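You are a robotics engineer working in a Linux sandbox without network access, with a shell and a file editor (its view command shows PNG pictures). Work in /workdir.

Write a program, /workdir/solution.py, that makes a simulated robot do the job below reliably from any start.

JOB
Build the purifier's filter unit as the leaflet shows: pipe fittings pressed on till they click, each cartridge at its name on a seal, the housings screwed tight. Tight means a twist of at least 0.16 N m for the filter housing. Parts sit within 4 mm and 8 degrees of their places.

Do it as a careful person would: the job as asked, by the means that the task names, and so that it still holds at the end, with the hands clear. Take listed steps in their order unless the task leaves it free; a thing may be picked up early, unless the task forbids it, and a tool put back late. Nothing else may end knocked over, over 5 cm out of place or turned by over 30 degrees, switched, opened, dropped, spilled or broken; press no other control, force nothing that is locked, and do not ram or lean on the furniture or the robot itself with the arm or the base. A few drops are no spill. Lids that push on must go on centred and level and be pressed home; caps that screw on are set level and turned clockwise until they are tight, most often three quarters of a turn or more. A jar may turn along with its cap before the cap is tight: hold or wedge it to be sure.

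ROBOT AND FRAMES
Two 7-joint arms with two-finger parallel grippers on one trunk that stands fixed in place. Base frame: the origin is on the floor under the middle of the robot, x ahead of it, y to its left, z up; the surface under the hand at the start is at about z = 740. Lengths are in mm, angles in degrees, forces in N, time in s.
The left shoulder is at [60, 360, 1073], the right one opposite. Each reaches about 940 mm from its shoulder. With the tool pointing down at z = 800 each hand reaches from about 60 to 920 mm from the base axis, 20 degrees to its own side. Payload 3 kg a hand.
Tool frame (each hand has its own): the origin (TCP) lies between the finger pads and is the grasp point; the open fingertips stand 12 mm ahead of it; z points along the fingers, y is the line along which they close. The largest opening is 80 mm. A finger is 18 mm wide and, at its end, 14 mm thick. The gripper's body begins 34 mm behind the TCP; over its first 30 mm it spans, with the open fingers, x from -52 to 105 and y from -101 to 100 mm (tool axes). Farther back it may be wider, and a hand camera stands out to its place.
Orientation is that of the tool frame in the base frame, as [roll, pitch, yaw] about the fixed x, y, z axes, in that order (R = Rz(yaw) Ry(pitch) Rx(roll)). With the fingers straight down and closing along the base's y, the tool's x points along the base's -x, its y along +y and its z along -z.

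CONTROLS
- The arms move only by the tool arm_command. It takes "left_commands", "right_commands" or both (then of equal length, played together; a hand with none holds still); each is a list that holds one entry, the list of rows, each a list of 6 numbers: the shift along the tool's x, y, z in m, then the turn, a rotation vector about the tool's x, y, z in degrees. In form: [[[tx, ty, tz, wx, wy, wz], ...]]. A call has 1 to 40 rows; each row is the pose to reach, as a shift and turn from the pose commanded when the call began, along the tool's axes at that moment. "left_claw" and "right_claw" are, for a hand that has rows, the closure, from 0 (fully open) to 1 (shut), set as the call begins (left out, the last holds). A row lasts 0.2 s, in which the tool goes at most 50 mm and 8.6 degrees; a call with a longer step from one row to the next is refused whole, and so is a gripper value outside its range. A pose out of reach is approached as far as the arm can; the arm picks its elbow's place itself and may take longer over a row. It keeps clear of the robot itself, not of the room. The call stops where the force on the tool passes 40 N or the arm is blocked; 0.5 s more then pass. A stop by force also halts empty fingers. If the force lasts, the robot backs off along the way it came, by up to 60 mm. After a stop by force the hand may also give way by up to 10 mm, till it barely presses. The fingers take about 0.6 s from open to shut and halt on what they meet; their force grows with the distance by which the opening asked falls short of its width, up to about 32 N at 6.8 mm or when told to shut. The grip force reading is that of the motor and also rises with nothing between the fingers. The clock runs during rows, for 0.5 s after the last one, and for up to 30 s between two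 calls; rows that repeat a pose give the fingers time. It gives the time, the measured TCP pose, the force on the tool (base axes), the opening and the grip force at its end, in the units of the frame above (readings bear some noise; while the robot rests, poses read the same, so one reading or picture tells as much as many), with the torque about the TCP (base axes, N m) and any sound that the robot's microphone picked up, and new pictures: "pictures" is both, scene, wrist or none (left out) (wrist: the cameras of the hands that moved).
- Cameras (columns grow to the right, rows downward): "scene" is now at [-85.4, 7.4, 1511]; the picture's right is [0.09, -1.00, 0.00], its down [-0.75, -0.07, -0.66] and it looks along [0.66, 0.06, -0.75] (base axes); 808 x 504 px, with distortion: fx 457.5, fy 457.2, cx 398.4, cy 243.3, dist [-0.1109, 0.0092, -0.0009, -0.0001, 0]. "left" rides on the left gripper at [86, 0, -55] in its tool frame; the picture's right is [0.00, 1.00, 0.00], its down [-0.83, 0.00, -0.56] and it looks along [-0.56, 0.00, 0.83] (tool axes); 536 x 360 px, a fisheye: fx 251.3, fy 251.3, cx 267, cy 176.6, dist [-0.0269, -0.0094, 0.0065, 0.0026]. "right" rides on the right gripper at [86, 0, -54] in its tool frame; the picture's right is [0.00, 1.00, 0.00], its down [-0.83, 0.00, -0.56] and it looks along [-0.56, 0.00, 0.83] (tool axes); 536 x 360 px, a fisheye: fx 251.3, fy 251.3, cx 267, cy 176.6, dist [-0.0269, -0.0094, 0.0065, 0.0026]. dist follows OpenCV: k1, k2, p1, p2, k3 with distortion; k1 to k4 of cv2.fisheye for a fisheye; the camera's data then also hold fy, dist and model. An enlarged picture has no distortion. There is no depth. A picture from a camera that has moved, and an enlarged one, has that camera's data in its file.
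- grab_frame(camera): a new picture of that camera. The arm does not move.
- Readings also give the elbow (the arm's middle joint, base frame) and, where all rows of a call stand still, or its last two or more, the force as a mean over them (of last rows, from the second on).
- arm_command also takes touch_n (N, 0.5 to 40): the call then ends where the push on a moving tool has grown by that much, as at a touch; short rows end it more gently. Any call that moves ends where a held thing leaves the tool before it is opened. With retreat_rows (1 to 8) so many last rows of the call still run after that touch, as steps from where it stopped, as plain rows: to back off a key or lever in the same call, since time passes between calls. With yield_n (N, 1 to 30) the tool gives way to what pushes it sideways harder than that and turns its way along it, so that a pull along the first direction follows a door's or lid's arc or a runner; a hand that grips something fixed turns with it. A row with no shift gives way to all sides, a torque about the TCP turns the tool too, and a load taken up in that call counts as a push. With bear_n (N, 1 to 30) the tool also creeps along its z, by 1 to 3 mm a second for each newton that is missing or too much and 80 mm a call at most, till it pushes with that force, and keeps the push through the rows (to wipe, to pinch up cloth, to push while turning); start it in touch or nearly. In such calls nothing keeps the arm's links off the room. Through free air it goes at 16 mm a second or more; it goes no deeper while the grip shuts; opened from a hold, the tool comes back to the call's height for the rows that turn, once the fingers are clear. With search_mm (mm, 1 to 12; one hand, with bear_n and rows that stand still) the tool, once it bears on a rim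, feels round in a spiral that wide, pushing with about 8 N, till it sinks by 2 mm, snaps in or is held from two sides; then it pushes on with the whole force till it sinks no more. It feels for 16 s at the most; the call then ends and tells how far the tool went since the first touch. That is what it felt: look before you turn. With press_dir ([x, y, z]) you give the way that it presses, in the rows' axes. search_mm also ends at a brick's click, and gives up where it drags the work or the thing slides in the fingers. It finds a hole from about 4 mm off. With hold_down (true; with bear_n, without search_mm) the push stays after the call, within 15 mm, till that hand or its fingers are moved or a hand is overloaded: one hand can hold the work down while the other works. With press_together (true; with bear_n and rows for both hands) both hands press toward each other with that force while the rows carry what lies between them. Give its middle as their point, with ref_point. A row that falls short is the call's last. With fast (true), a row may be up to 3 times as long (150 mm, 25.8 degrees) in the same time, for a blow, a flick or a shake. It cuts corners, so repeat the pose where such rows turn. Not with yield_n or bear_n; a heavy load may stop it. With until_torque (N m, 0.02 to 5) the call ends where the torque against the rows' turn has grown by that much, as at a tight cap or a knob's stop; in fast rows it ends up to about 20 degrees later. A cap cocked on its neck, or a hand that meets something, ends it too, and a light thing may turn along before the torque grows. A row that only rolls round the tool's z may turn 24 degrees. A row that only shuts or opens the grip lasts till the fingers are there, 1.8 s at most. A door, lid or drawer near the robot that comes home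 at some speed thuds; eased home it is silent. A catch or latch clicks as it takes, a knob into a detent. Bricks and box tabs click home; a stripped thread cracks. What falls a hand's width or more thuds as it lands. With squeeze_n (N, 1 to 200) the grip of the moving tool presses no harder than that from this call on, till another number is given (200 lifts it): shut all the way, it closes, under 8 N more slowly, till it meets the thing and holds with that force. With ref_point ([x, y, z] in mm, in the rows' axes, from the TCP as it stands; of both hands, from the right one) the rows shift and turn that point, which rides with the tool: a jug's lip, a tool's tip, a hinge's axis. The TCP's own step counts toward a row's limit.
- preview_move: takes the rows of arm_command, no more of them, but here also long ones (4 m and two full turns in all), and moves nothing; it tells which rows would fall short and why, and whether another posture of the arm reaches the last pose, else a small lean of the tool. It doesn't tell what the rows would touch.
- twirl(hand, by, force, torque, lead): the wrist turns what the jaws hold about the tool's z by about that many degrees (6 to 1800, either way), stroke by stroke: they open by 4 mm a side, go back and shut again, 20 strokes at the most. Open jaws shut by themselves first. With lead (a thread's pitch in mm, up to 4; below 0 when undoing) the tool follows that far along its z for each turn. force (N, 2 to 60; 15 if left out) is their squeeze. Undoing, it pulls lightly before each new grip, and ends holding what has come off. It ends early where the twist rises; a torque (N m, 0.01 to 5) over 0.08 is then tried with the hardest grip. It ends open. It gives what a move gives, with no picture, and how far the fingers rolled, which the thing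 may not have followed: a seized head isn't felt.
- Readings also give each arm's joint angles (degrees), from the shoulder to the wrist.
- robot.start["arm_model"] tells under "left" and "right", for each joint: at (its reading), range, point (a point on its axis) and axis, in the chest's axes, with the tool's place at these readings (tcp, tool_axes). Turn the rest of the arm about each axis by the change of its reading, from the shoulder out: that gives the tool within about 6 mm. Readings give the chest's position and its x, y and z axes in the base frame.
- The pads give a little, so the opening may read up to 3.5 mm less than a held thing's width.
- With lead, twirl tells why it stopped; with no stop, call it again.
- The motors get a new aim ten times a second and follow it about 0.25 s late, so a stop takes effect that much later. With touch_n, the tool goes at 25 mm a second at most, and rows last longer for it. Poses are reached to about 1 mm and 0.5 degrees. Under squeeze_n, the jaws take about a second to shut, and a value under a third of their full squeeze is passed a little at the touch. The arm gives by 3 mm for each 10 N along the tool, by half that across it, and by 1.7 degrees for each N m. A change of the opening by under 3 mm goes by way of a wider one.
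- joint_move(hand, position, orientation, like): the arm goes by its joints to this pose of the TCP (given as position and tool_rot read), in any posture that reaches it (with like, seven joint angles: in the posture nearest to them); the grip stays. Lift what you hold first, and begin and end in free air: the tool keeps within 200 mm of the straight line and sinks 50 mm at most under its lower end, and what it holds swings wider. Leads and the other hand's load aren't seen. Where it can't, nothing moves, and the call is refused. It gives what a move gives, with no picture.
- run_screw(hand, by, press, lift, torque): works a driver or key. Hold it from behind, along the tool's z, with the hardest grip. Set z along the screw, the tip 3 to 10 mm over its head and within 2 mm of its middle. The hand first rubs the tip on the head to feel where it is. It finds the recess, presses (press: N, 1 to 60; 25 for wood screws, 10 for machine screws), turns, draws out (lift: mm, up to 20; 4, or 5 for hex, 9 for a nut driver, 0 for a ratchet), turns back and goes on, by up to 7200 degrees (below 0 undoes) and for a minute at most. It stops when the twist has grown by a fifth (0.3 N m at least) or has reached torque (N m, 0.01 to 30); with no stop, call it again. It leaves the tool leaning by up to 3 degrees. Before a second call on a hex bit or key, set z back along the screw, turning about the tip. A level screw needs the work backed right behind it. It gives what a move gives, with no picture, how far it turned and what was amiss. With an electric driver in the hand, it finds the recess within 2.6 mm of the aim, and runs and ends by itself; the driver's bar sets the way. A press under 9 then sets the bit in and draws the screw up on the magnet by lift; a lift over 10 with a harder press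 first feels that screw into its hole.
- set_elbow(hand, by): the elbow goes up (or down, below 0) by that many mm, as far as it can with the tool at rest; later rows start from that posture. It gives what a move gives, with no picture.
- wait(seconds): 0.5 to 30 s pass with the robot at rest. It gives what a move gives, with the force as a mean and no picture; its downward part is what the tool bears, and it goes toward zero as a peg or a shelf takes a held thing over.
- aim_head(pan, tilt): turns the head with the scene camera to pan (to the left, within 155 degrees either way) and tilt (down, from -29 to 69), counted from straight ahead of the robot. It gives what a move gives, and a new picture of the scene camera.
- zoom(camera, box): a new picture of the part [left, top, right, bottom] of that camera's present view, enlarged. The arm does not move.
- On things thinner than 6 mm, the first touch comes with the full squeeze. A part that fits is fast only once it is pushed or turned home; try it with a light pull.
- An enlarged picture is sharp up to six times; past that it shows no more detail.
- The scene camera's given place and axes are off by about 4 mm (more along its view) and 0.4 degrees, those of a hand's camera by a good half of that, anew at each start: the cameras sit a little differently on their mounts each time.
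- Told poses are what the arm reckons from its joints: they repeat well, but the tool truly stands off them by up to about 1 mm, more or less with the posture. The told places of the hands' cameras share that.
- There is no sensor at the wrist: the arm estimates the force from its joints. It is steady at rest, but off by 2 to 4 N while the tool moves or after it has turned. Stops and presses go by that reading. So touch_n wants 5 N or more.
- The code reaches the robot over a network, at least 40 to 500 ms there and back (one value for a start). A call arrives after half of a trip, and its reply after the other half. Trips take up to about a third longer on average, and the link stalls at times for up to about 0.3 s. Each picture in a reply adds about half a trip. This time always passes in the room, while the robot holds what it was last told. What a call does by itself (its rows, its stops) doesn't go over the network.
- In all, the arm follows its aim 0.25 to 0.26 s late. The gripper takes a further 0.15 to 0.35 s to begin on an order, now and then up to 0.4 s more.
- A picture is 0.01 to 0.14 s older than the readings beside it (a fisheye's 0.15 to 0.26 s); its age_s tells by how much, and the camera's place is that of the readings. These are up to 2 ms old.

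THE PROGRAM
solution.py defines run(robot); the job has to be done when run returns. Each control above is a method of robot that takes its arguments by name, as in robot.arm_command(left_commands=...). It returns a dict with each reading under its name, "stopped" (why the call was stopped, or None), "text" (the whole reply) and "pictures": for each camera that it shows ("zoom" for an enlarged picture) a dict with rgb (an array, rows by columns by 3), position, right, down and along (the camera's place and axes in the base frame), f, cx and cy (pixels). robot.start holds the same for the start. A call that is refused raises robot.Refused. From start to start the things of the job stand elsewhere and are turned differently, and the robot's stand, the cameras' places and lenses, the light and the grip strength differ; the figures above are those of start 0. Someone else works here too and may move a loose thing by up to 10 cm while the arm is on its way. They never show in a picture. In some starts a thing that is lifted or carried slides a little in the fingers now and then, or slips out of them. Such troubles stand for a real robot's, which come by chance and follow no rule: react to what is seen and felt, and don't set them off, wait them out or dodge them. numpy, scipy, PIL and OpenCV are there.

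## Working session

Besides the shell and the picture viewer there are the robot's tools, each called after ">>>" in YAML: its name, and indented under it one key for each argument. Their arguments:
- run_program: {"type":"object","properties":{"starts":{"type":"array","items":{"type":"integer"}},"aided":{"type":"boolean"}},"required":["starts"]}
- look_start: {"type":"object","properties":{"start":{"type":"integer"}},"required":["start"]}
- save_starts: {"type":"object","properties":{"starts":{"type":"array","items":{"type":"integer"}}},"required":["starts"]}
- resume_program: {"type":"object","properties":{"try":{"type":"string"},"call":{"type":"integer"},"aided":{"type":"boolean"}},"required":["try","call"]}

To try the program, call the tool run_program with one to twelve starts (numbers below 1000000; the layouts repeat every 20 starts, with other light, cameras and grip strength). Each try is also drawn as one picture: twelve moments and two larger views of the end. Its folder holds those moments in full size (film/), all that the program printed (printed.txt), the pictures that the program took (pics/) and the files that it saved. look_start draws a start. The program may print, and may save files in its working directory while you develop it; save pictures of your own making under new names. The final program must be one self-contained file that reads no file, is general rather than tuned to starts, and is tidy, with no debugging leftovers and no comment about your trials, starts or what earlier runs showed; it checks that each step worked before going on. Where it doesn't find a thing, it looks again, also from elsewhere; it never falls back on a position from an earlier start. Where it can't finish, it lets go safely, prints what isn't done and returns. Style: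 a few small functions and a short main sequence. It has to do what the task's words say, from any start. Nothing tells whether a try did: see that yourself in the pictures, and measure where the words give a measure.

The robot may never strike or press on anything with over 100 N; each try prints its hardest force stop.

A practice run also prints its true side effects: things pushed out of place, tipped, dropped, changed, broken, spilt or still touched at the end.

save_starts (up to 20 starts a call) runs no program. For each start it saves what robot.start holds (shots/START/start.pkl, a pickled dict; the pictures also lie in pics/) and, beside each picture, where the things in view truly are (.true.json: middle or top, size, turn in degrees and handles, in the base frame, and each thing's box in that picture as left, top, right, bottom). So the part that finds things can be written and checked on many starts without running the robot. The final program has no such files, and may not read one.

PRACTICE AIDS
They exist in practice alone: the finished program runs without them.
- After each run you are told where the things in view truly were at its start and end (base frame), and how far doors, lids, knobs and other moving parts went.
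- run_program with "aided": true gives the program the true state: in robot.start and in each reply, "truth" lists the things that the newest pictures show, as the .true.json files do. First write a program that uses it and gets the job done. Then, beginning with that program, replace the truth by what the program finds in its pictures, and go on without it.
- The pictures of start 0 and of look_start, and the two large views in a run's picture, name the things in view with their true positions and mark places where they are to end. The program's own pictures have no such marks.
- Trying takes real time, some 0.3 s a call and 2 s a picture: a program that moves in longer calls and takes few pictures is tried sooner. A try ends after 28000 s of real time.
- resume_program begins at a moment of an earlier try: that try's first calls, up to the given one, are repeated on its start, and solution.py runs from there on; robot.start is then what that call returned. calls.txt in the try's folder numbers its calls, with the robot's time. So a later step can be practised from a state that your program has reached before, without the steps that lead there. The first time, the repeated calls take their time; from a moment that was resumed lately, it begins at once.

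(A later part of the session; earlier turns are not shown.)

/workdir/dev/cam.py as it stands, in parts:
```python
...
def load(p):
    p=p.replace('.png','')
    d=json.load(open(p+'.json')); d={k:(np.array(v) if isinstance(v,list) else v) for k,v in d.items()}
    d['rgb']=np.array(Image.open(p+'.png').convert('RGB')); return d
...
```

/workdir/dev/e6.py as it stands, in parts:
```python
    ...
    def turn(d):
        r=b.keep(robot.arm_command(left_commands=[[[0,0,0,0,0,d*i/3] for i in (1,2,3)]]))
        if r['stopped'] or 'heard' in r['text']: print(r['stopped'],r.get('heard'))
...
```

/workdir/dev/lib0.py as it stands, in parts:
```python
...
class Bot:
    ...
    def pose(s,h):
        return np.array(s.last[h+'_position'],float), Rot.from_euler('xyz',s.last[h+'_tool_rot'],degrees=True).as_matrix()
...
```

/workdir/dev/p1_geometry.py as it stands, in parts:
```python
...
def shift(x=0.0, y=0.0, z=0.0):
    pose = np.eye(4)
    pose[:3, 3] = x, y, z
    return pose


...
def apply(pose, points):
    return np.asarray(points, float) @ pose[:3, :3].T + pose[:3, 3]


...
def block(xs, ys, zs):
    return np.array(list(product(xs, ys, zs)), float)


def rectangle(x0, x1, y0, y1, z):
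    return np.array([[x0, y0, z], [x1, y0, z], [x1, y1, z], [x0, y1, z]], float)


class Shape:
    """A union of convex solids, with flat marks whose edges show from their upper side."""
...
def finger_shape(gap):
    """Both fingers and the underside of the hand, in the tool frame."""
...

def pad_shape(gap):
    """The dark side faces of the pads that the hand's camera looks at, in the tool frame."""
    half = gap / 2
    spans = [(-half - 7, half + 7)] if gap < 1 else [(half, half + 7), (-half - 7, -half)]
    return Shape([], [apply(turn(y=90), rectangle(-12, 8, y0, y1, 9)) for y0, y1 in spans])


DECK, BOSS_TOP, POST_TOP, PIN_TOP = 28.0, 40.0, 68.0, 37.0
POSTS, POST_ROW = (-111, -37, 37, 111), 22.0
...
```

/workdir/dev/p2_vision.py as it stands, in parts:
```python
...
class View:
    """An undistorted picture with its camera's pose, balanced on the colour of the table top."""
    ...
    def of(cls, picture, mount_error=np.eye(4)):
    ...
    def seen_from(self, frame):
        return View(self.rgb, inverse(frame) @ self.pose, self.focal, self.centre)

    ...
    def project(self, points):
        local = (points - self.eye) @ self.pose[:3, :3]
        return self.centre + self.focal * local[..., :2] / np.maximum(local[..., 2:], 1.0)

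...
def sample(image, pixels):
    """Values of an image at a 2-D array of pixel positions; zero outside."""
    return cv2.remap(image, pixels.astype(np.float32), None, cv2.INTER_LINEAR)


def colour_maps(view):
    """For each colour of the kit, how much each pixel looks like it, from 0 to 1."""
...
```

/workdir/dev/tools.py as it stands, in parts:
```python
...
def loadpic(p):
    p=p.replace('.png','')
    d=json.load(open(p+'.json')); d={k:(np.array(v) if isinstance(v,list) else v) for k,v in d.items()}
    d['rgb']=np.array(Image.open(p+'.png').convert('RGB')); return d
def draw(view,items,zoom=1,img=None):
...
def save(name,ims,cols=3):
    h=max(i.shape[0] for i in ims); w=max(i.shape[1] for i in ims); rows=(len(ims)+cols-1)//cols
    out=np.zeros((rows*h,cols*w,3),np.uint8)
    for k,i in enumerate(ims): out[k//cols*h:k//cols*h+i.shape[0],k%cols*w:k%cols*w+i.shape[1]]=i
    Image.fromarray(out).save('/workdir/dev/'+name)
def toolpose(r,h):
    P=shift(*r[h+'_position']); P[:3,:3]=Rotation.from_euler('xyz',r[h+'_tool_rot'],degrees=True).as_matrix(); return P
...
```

View /workdir/dev/a.png

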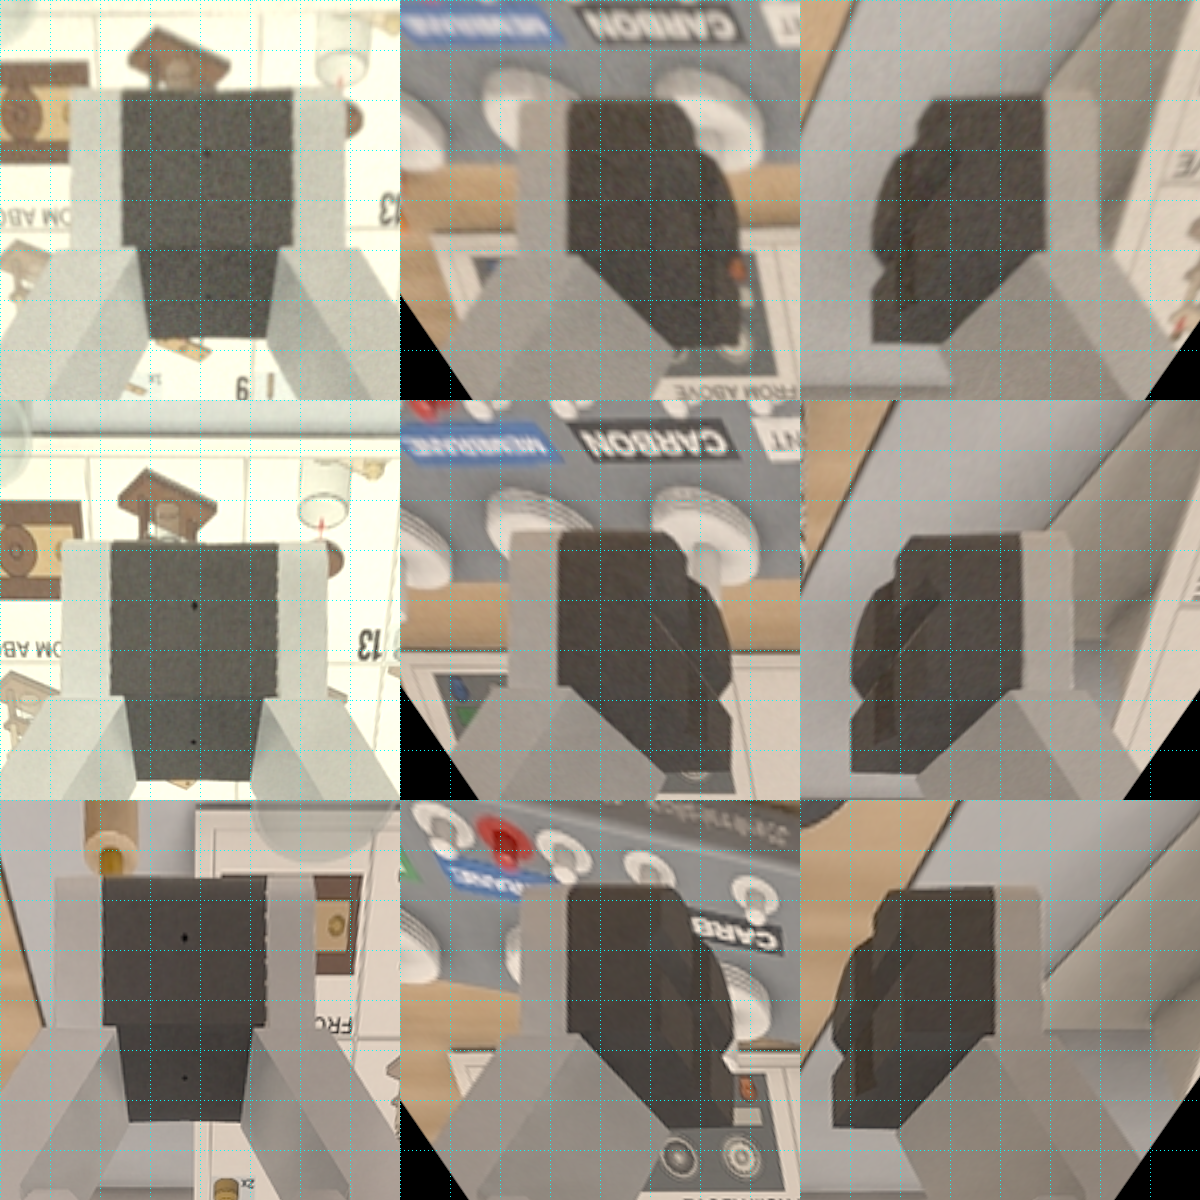

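```bash
cd /workdir; cat >> dev/p2_vision.py <<'E'


def mount_error(view, gap):
    """How far a hand's camera stands from its told place, judged by the open fingers' pads.

    The view is in the tool frame. Each pad's dark side is matched in the plane where it lies.
    """
    fine, corners = 0.1, []
    z, y = np.meshgrid(np.arange(-22, 24, fine), np.arange(-20, 20, fine), indexing='ij')
    pad = np.zeros((280, 180), np.float32)
    cv2.fillPoly(pad, [np.array([(0, 250), (120, 250), (120, 100), (108, 100), (0, 5)])], 1)
    template = cv2.GaussianBlur(pad, (0, 0), 8) - pad
    template[:30] = template[:, :50] = 0
    for side in (-1, 1):
        plane = np.dstack([np.full_like(z, PAD_CORNER[0]), side * (y + gap / 2 + PAD_CORNER[1]), z])
        light = np.log(sample(view.rgb, view.project(plane)).mean(2) + 0.03)
        light = np.minimum(light, np.percentile(light[130:330, 60:260], 10) + 0.8)
        row, column = cv2.minMaxLoc(cv2.matchTemplate(light, template, cv2.TM_CCORR))[3][::-1]
        corners.append(plane[row + 100, column + 120])
    size = (gap + 2 * PAD_CORNER[1]) / (corners[1][1] - corners[0][1])
    return PAD_CORNER * [1, 0, 1] - view.eye - size * (np.mean(corners, 0) - view.eye)
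E
cat > dev/t2.py <<'E'
for f in ('p1_geometry','p2_vision','tools'): exec(open(f'/workdir/dev/{f}.py').read())
PAD_CORNER=np.array([9,8,-4.5])
res=[];ims=[]
for d in sorted(glob.glob('/workdir/runs/006_*')):
    T,log=pickle.load(open(d+'/log.pkl','rb')); log=dict(log); Z=sorted(glob.glob(d+'/pics/*zoom.png'))
    for k,h in enumerate(('left','right')):
        r=log['open '+h]; v=View.of(loadpic(Z[3+k])).seen_from(toolpose(r,h))
        e=mount_error(v,r[h+'_finger_gap']); res.append(np.r_[e,v.eye,e+v.eye]); print(d[-7:],h,res[-1],r[h+'_finger_gap'])
        v=v.seen_from(shift(*-e))
        zz,yy=np.meshgrid(np.arange(15,-15,-.2),np.r_[np.arange(-58,-35,.2),np.arange(35,58,.2)],indexing='ij')
        im=sample(v.rgb,v.project(np.dstack([zz*0+9,yy,zz])))
        im=(np.clip(im,0,1)**.6*255).astype(np.uint8); im[[22,97],::3]=(0,255,255); im[::3,[50,180]]=(0,255,255); ims.append(im)
print(np.mean(res,0),np.std(res,0)); print(T[0],T[1])
save('a.png',ims,6)
E
python3 dev/t2.py
```

```text
_start0 left [ -4.37  -0.53   3.72  86.8    0.26 -54.85  82.43  -0.27 -51.13] 79.8
_start0 right [ -1.32   0.32   5.46  84.7    1.1  -55.6   83.39   1.43 -50.14] 80.0
_start1 left [ -3.25   1.03   6.2   84.79  -0.49 -54.2   81.54   0.53 -48.  ] 80.0
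_start1 right [ -0.08   1.05  -0.8   87.3   -1.34 -55.49  87.22  -0.29 -56.29] 80.0
start10 left [ -0.39   1.94  -0.29  84.3   -0.97 -54.61  83.91   0.98 -54.89] 80.0
start10 right [ -2.52  -1.35   1.59  86.79  -0.09 -55.1   84.27  -1.44 -53.51] 79.6
start12 left [ -2.06   2.53   1.52  87.     0.2  -54.75  84.94   2.72 -53.23] 80.0
start12 right [  0.48  -1.     2.04  84.5    0.6  -55.5   84.98  -0.4  -53.46] 79.6
start13 left [ -1.2   -0.63   4.41  86.9   -0.4  -54.55  85.7   -1.03 -50.14] 80.0
start13 right [  1.55  -2.47   3.71  85.61   1.3  -55.45  87.16  -1.18 -51.73] 79.8
start14 left [ -4.97  -1.19   2.01  87.39   0.31 -54.65  82.43  -0.88 -52.64] 80.1
start14 right [  0.96   2.74   1.63  85.19   0.45 -55.4   86.16   3.19 -53.77] 80.1
start16 left [ -1.67  -1.55   4.49  87.     1.4  -54.4   85.33  -0.15 -49.9 ] 80.0
start16 right [ -0.39   0.05   3.95  84.8    0.6  -55.65  84.41   0.65 -51.71] 80.0
start17 left [ -0.47  -1.2    5.88  84.01   0.91 -54.45  83.54  -0.28 -48.58] 79.9
start17 right [  0.81   5.33   0.42  85.61  -2.   -55.9   86.42   3.33 -55.49] 79.9
start18 left [  1.21   2.57   3.11  85.    -1.   -54.75  86.21   1.58 -51.64] 79.8
start18 right [ -4.67   1.56   5.03  87.    -0.1  -55.55  82.33   1.46 -50.52] 79.8
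_start3 left [ -1.81  -0.76   2.29  86.4    1.28 -54.39  84.58   0.52 -52.1 ] 79.8
_start3 right [ -1.99   0.38   5.83  84.4    0.36 -55.65  82.41   0.74 -49.82] 79.8
_start5 left [  0.08  -0.55   1.1   83.89   1.09 -53.95  83.97   0.54 -52.85] 79.8
_start5 right [ -3.05   2.57   5.29  85.3   -1.95 -55.2   82.24   0.63 -49.91] 80.0
_start9 left [ -1.04  -0.95   1.06  86.6    1.06 -54.6   85.57   0.11 -53.54] 80.0
_start9 right [ -0.78   2.67   4.78  84.3    0.35 -55.15  83.53   3.02 -50.37] 79.8
[ -1.29   0.52   3.1   85.65   0.12 -54.99  84.36   0.65 -51.89] [1.79 1.84 2.03 1.16 0.97 0.53 1.61 1.34 2.09]
{'name': 'filter base', 'centre': [725.0, 47.0, 774.0], 'size': [310.0, 120.0, 68.0], 'yaw': -90.0, 'tilt': 0, 'foot_top_z': [740.0, 808.0]} {'name': 'rubber seal', 'centre': [453.0, 240.0, 745.0], 'size': [28.0, 28.0, 10.0], 'yaw': 21.0, 'tilt': 0, 'foot_top_z': [740.0, 750.0]}
```

View /workdir/dev/a.png

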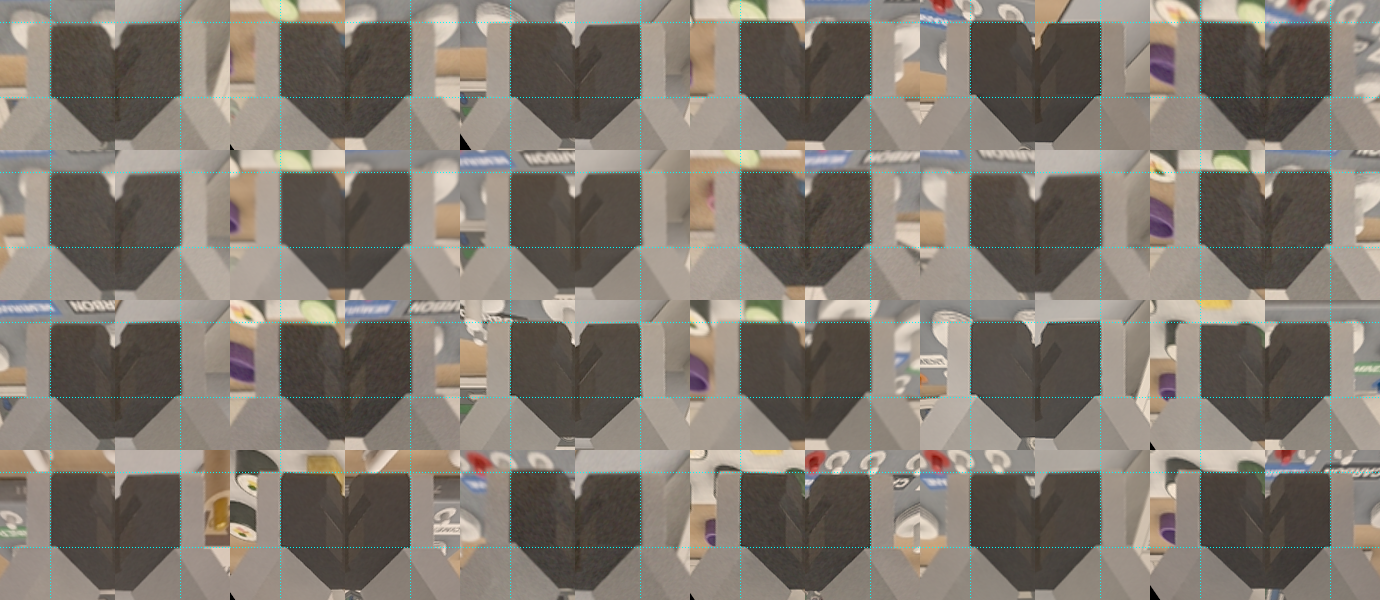

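```bash
cd /workdir; python3 - <<'E'
s=open('dev/p1_geometry.py').read()
a=s.index('def pad_shape'); b=s.index('DECK, BOSS_TOP')
s=s[:a]+'PAD_CORNER = np.array([10.0, 8.0, -7.6])\n'+s[b:]
open('dev/p1_geometry.py','w').write(s)
E
cat >> dev/tools.py <<'E'
def classes(v):
    m=colour_maps(v); col={'red':(255,0,0),'orange':(255,160,0),'blue':(0,80,255),'green':(0,255,0),'black':(160,0,200),'white':(255,255,255),'wood':(70,50,30)}
    return np.clip(sum(m[k][...,None]*np.array(c) for k,c in col.items()),0,255).astype(np.uint8)
def rgb8(v): return (np.clip(v.rgb,0,1)*255).astype(np.uint8)
E
cat > dev/t3.py <<'E'
for f in ('p1_geometry','p2_vision','tools'): exec(open(f'/workdir/dev/{f}.py').read())
ims=[]
for d in sorted(glob.glob('/workdir/runs/006_*'))[int(sys.argv[1]):][:3]:
    Z=sorted(glob.glob(d+'/pics/*zoom.png')); v=View.of(loadpic(Z[0])); ims+=[rgb8(v),classes(v)]
save('a.png',ims,2)
E
python3 dev/t3.py 0
```

```text
(no output)
```

View /workdir/dev/a.png

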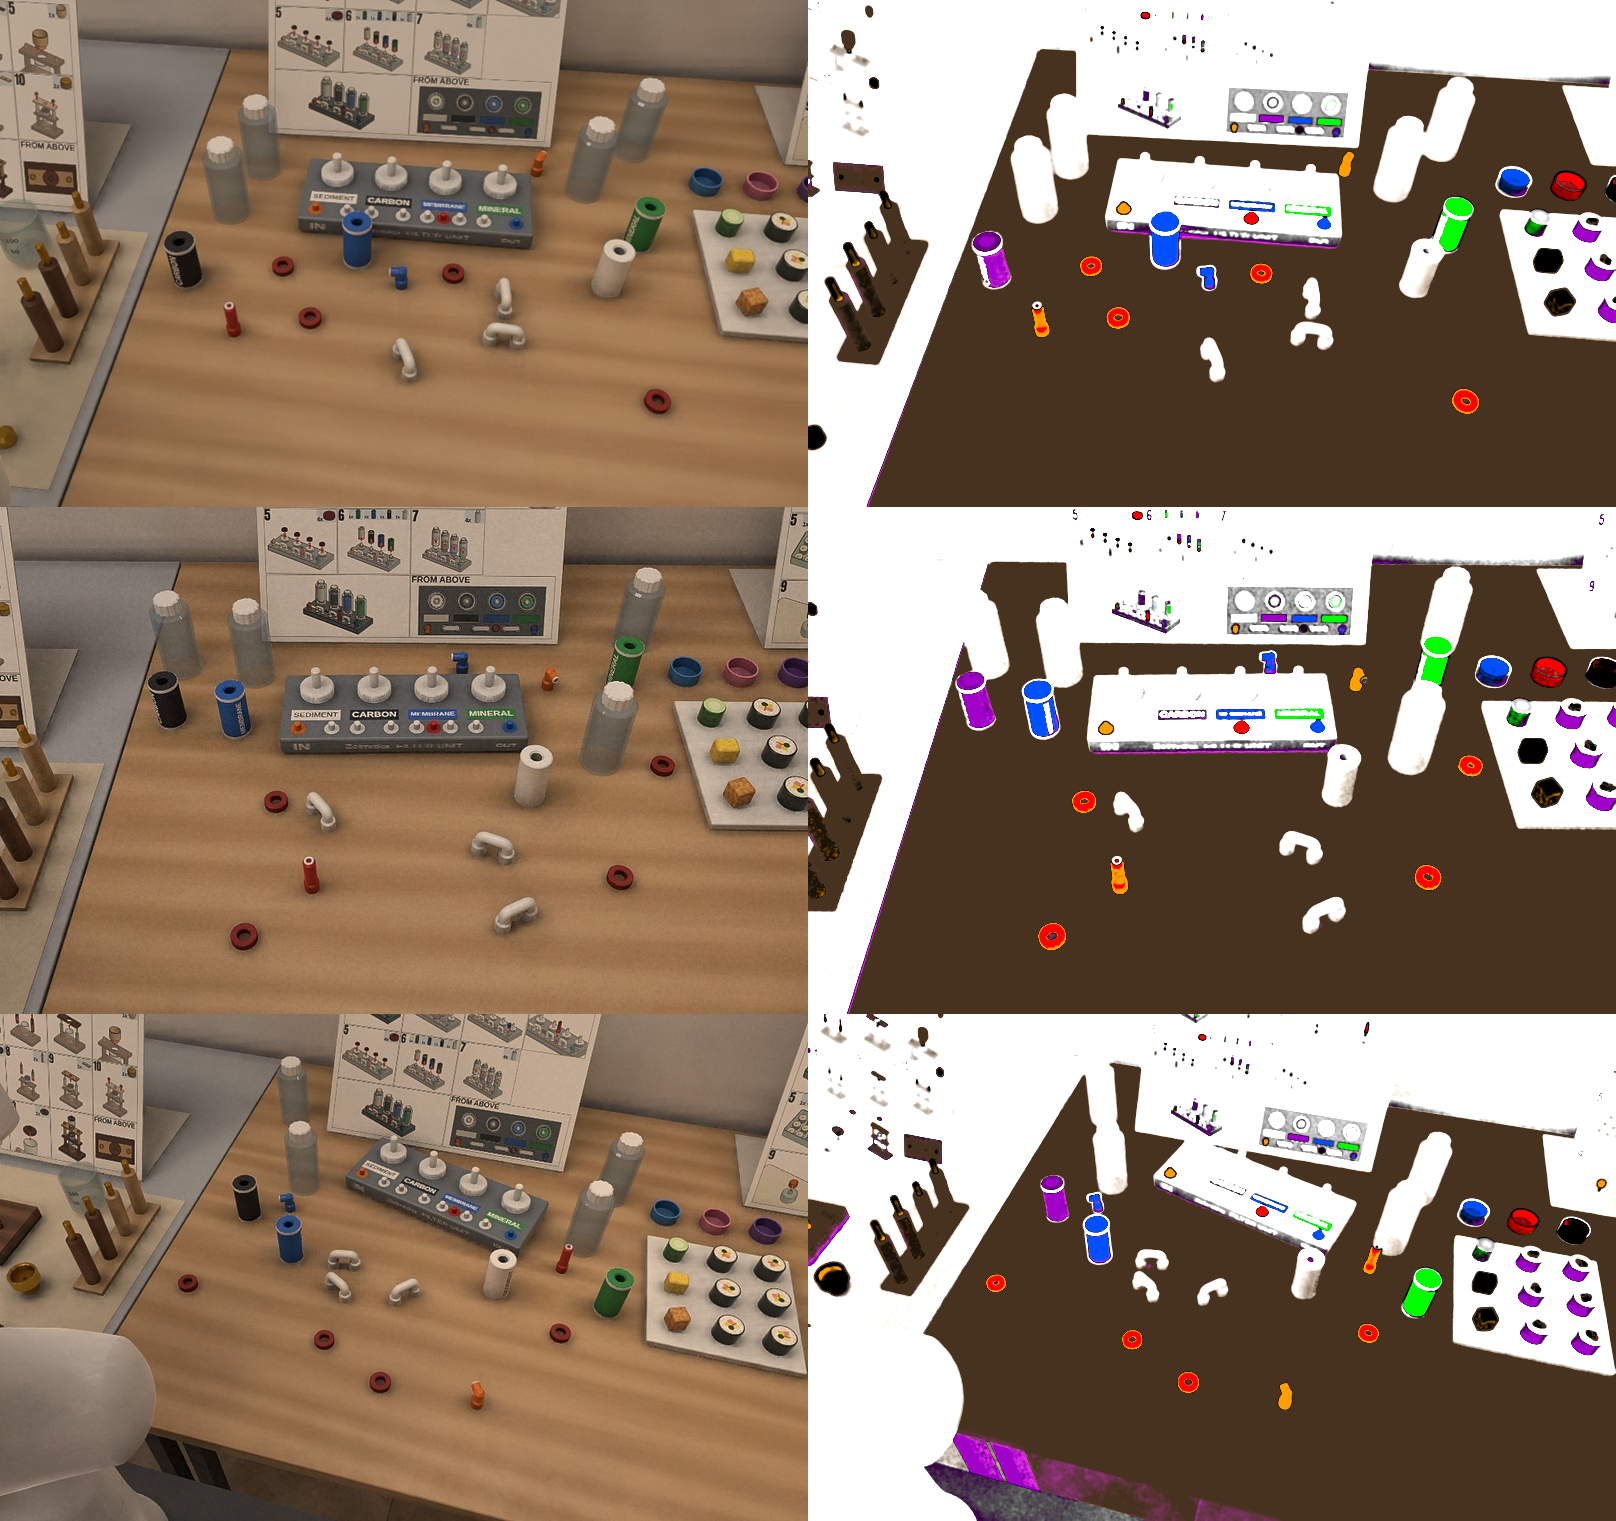

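```bash
cd /workdir; cat > dev/t4.py <<'E'
for f in ('p1_geometry','p2_vision','tools'): exec(open(f'/workdir/dev/{f}.py').read())
import matplotlib; matplotlib.use('Agg')
import matplotlib.pyplot as plt
E
cat > dev/t4.py <<'E'
for f in ('p1_geometry','p2_vision','tools'): exec(open(f'/workdir/dev/{f}.py').read())
im=np.zeros((600,900,3),np.uint8)+40
fs=[z for d in sorted(glob.glob('/workdir/runs/006_*')) for z in np.array(sorted(glob.glob(d+'/pics/*zoom.png')))[[0,3,4]]]+sorted(glob.glob('/workdir/runs/004_start0/pics/*zoom.png'))
for z in fs:
    v=View.of(loadpic(z)); r,g,b=cv2.split(np.log(cv2.GaussianBlur(v.rgb,(0,0),.8)+.02)); warm=r-g; cool=b-g
    n,lab,st,c=cv2.connectedComponentsWithStats(cv2.erode((warm>.55).astype(np.uint8),np.ones((3,3))))
    for i in range(1,n):
        if st[i,4]<25: continue
        m=lab==i; w,k=np.median(warm[m]),np.median(cool[m]); col=(np.clip(np.median(v.rgb[m],0)*1.8,0,1)*255).tolist()
        cv2.circle(im,(int(w*500),int(200-k*400)),3,col,-1)
im[::40,::5]=128; im[::5,::100]=128; im[200]=255
ims=[im]
for s in (0,1,10):
    d=f'/workdir/runs/006_start{s}'; Z=sorted(glob.glob(d+'/pics/*zoom.png'))
    print(open(Z[0].replace('png','json')).read()[:400].replace('\n','').replace(' ',''))
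save('a.png',[im,np.array(Image.open('runs/006_start10/pics/001_scene.png').convert('RGB'))],2)
E
python3 dev/t4.py
```

```text
{"position":[-85.4,7.4,1511.0],"right":[0.0939,-0.9956,0.0],"down":[-0.7481,-0.0706,-0.6598],"along":[0.6569,0.062,-0.7514],"f":781.5,"cx":366.1,"cy":257.0,"age_s":0.113}
{"position":[-84.4,1.7,1511.9],"right":[0.0216,-0.9998,0.0],"down":[-0.7432,-0.0161,-0.6689],"along":[0.6688,0.0145,-0.7433],"f":832.4,"cx":384.7,"cy":254.4,"age_s":0.044}
{"position":[-86.6,21.2,1505.2],"right":[0.2642,-0.9645,0.0],"down":[-0.743,-0.2035,-0.6376],"along":[0.6149,0.1685,-0.7704],"f":674.9,"cx":362.1,"cy":267.6,"age_s":0.032}
```

View /workdir/dev/a.png

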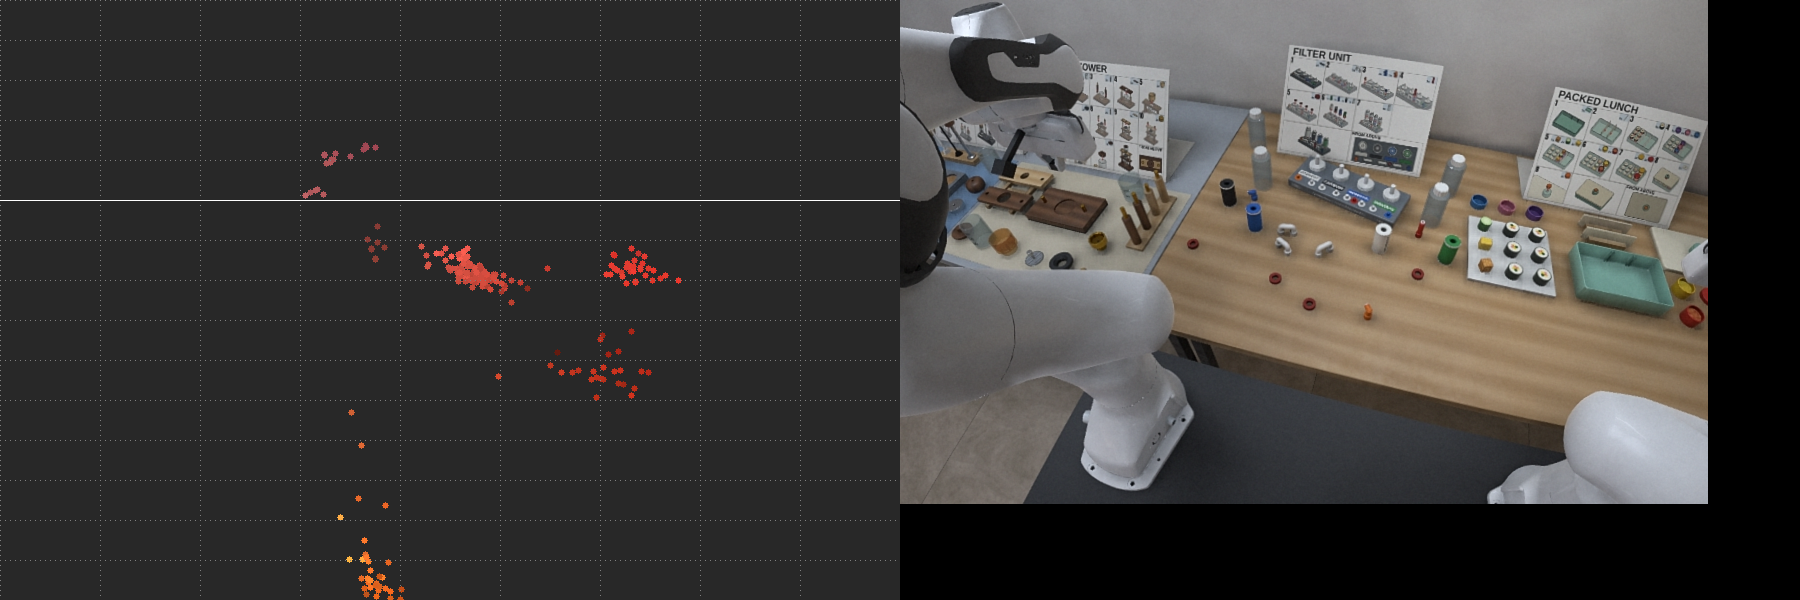

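```bash
cd /workdir; cat > dev/t5.py <<'E'
for f in ('p1_geometry','p2_vision','tools'): exec(open(f'/workdir/dev/{f}.py').read())
from scipy.optimize import least_squares
def undist(p):
    K=np.array([[p['f'],0,p['cx']],[0,p.get('fy',p['f']),p['cy']],[0,0,1]]); q=dict(p); K2=K.copy(); K2[1,1]=K2[0,0]
    q['rgb']=cv2.undistort(p['rgb'],K,np.array(p['dist'],float),None,K2); return q
p=loadpic('runs/006_start10/pics/001_scene'); v=View.of(undist(p))
K=np.array([[p['f'],0,p['cx']],[0,p['fy'],p['cy']],[0,0,1]])
px=cv2.undistortPoints(np.array([[[390,45],[543,65],[523,177],[379,155]]],float),K,p['dist'],P=K)[0]
def quad(q):
    x,y,yaw,w,h,lean=q; return apply(shift(x,y,740)@turn(z=yaw)@turn(y=lean),[[0,w/2,h],[0,-w/2,h],[0,-w/2,0],[0,w/2,0]])
r=least_squares(lambda q:(v.project(quad(q))-px).ravel(),[850,150,0,385,280,25]); print(r.x,r.fun)
x,y,yaw,w,h,lean=r.x
vv,uu=np.meshgrid(np.arange(h+30,-30,-.5),np.arange(w/2+30,-w/2-30,-.5),indexing='ij')
P=apply(shift(x,y,740)@turn(z=yaw)@turn(y=lean),np.dstack([uu*0,uu,vv]))
Z=sorted(glob.glob('runs/006_start10/pics/*zoom.png'))
ims=[rgb8(View(sample(V.rgb,V.project(P)),np.eye(4),1,(0,0))) for V in (v,View.of(loadpic(Z[0])),View.of(loadpic(Z[3])))]
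save('a.png',ims+[np.array(Image.open('runs/006_start10/pics/009_left.png').convert('RGB'))],2)
E
python3 dev/t5.py
```

```text
[1557.22  508.11 -992.28    0.      0.     15.29] [ 0. -0.  0. -0.  0.  0.  0.  0.]
```

View /workdir/dev/a.png

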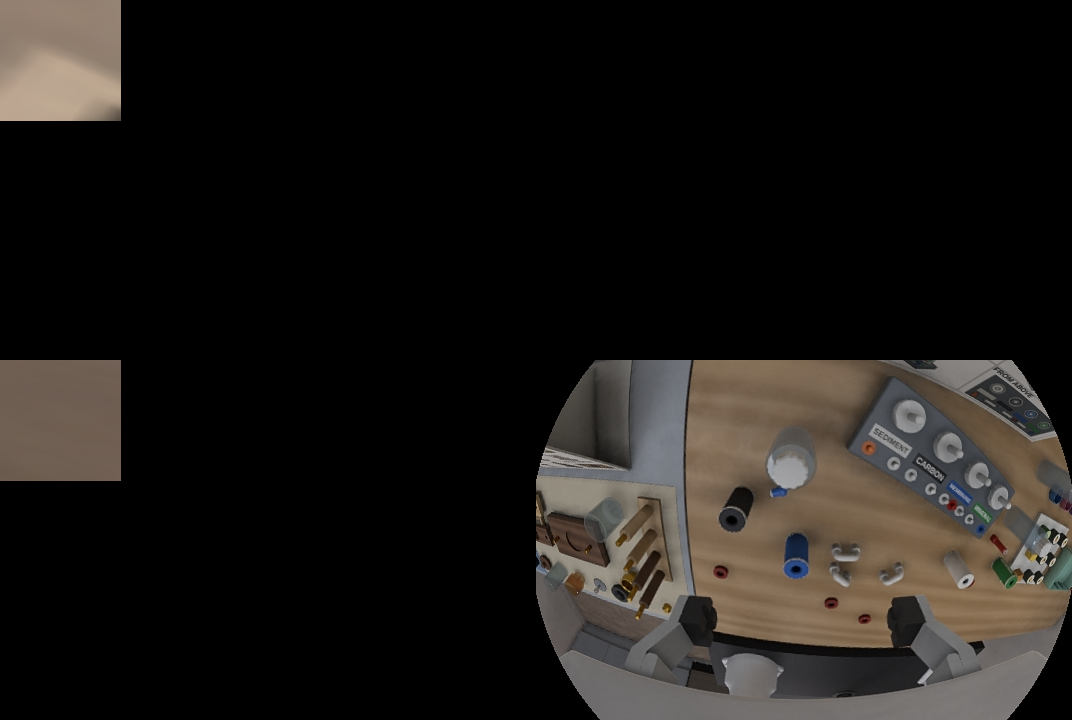

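```bash
cd /workdir; sed -i "s/P=K)\[0\]/P=K).reshape(4,2)/" dev/t5.py; python3 dev/t5.py
```

```text
[843.94 125.18   2.42 419.98 304.95  32.81] [ 0.42  1.18  1.01 -0.87 -0.96 -0.32 -0.6   0.05]
```

View /workdir/dev/a.png

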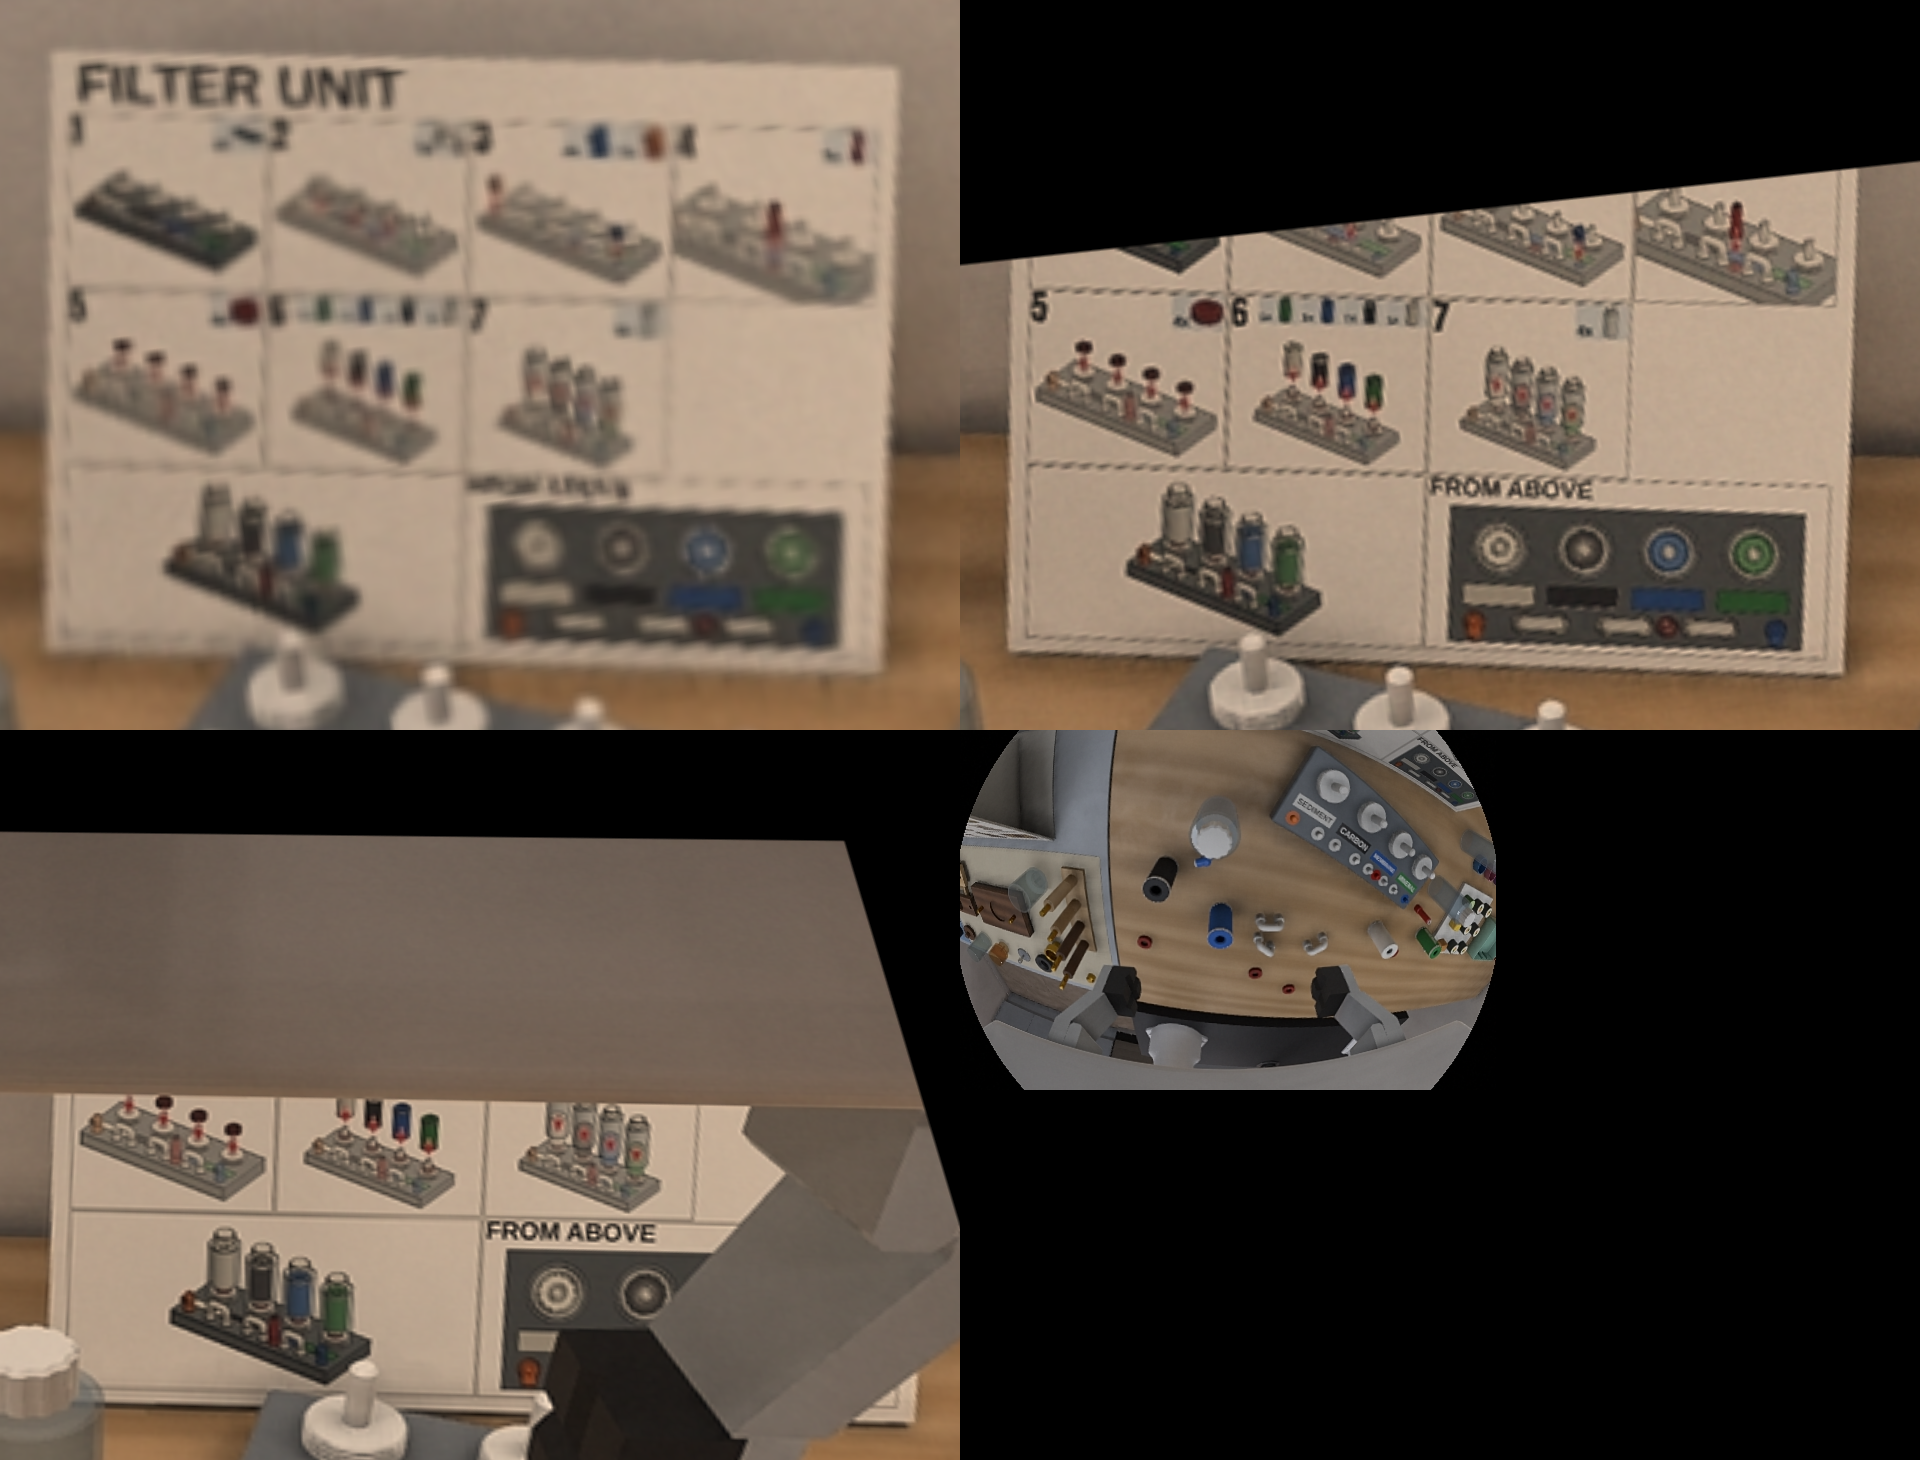

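```bash
cd /workdir; cat > dev/t6.py <<'E'
for f in ('p1_geometry','p2_vision','tools'): exec(open(f'/workdir/dev/{f}.py').read())
L=Shape([block((0,2),(-210,210),(0,297))],[apply(turn(y=-90),rectangle(12.5,79,-190,-11,0))])
ims=[]
for s,x,y in ((10,845,125),(0,827,12),(1,865,47)):
    d=f'/workdir/runs/006_start{s}'; Z=sorted(glob.glob(d+'/pics/*zoom.png')); T,log=pickle.load(open(d+'/log.pkl','rb')); log=dict(log)
    V=[View.of(loadpic(Z[0]))]; S=[]
    for k,h in enumerate(('left','right')):
        tp=toolpose(log['open '+h],h); v=View.of(loadpic(Z[3+k])); e=mount_error(v.seen_from(tp),80)
        v.pose[:3,3]+=tp[:3,:3]@e; V.append(v); S.append((finger_shape(80),tp))
    P=shift(x,y,740)@turn(y=30)
    for r in (25,12,6): P,q=fit([(v,L) for v in V],P,[20,20,10,.1,5,5],reach=r,screens=S)
    print(s,P[:3,3],Rotation.from_matrix(P[:3,:3]).as_euler('xyz',degrees=True),q,T[0]['centre'])
    ims+=[draw(v,[(L,P)])[:,:808] for v in V]
save('a.png',ims,3)
E
python3 dev/t6.py
```

```text
10 [851.25 134.43 738.67] [ 0.11 28.24  0.05] 0.6937853107344633 [715.0, 107.0, 774.0]
0 [824.18  12.36 743.91] [-0.01 29.37  1.6 ] 0.6451612903225806 [683.0, 13.0, 774.0]
1 [843.94  42.19 749.13] [ 0.26 43.45  1.58] 0.479020979020979 [682.0, -7.0, 774.0]
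```

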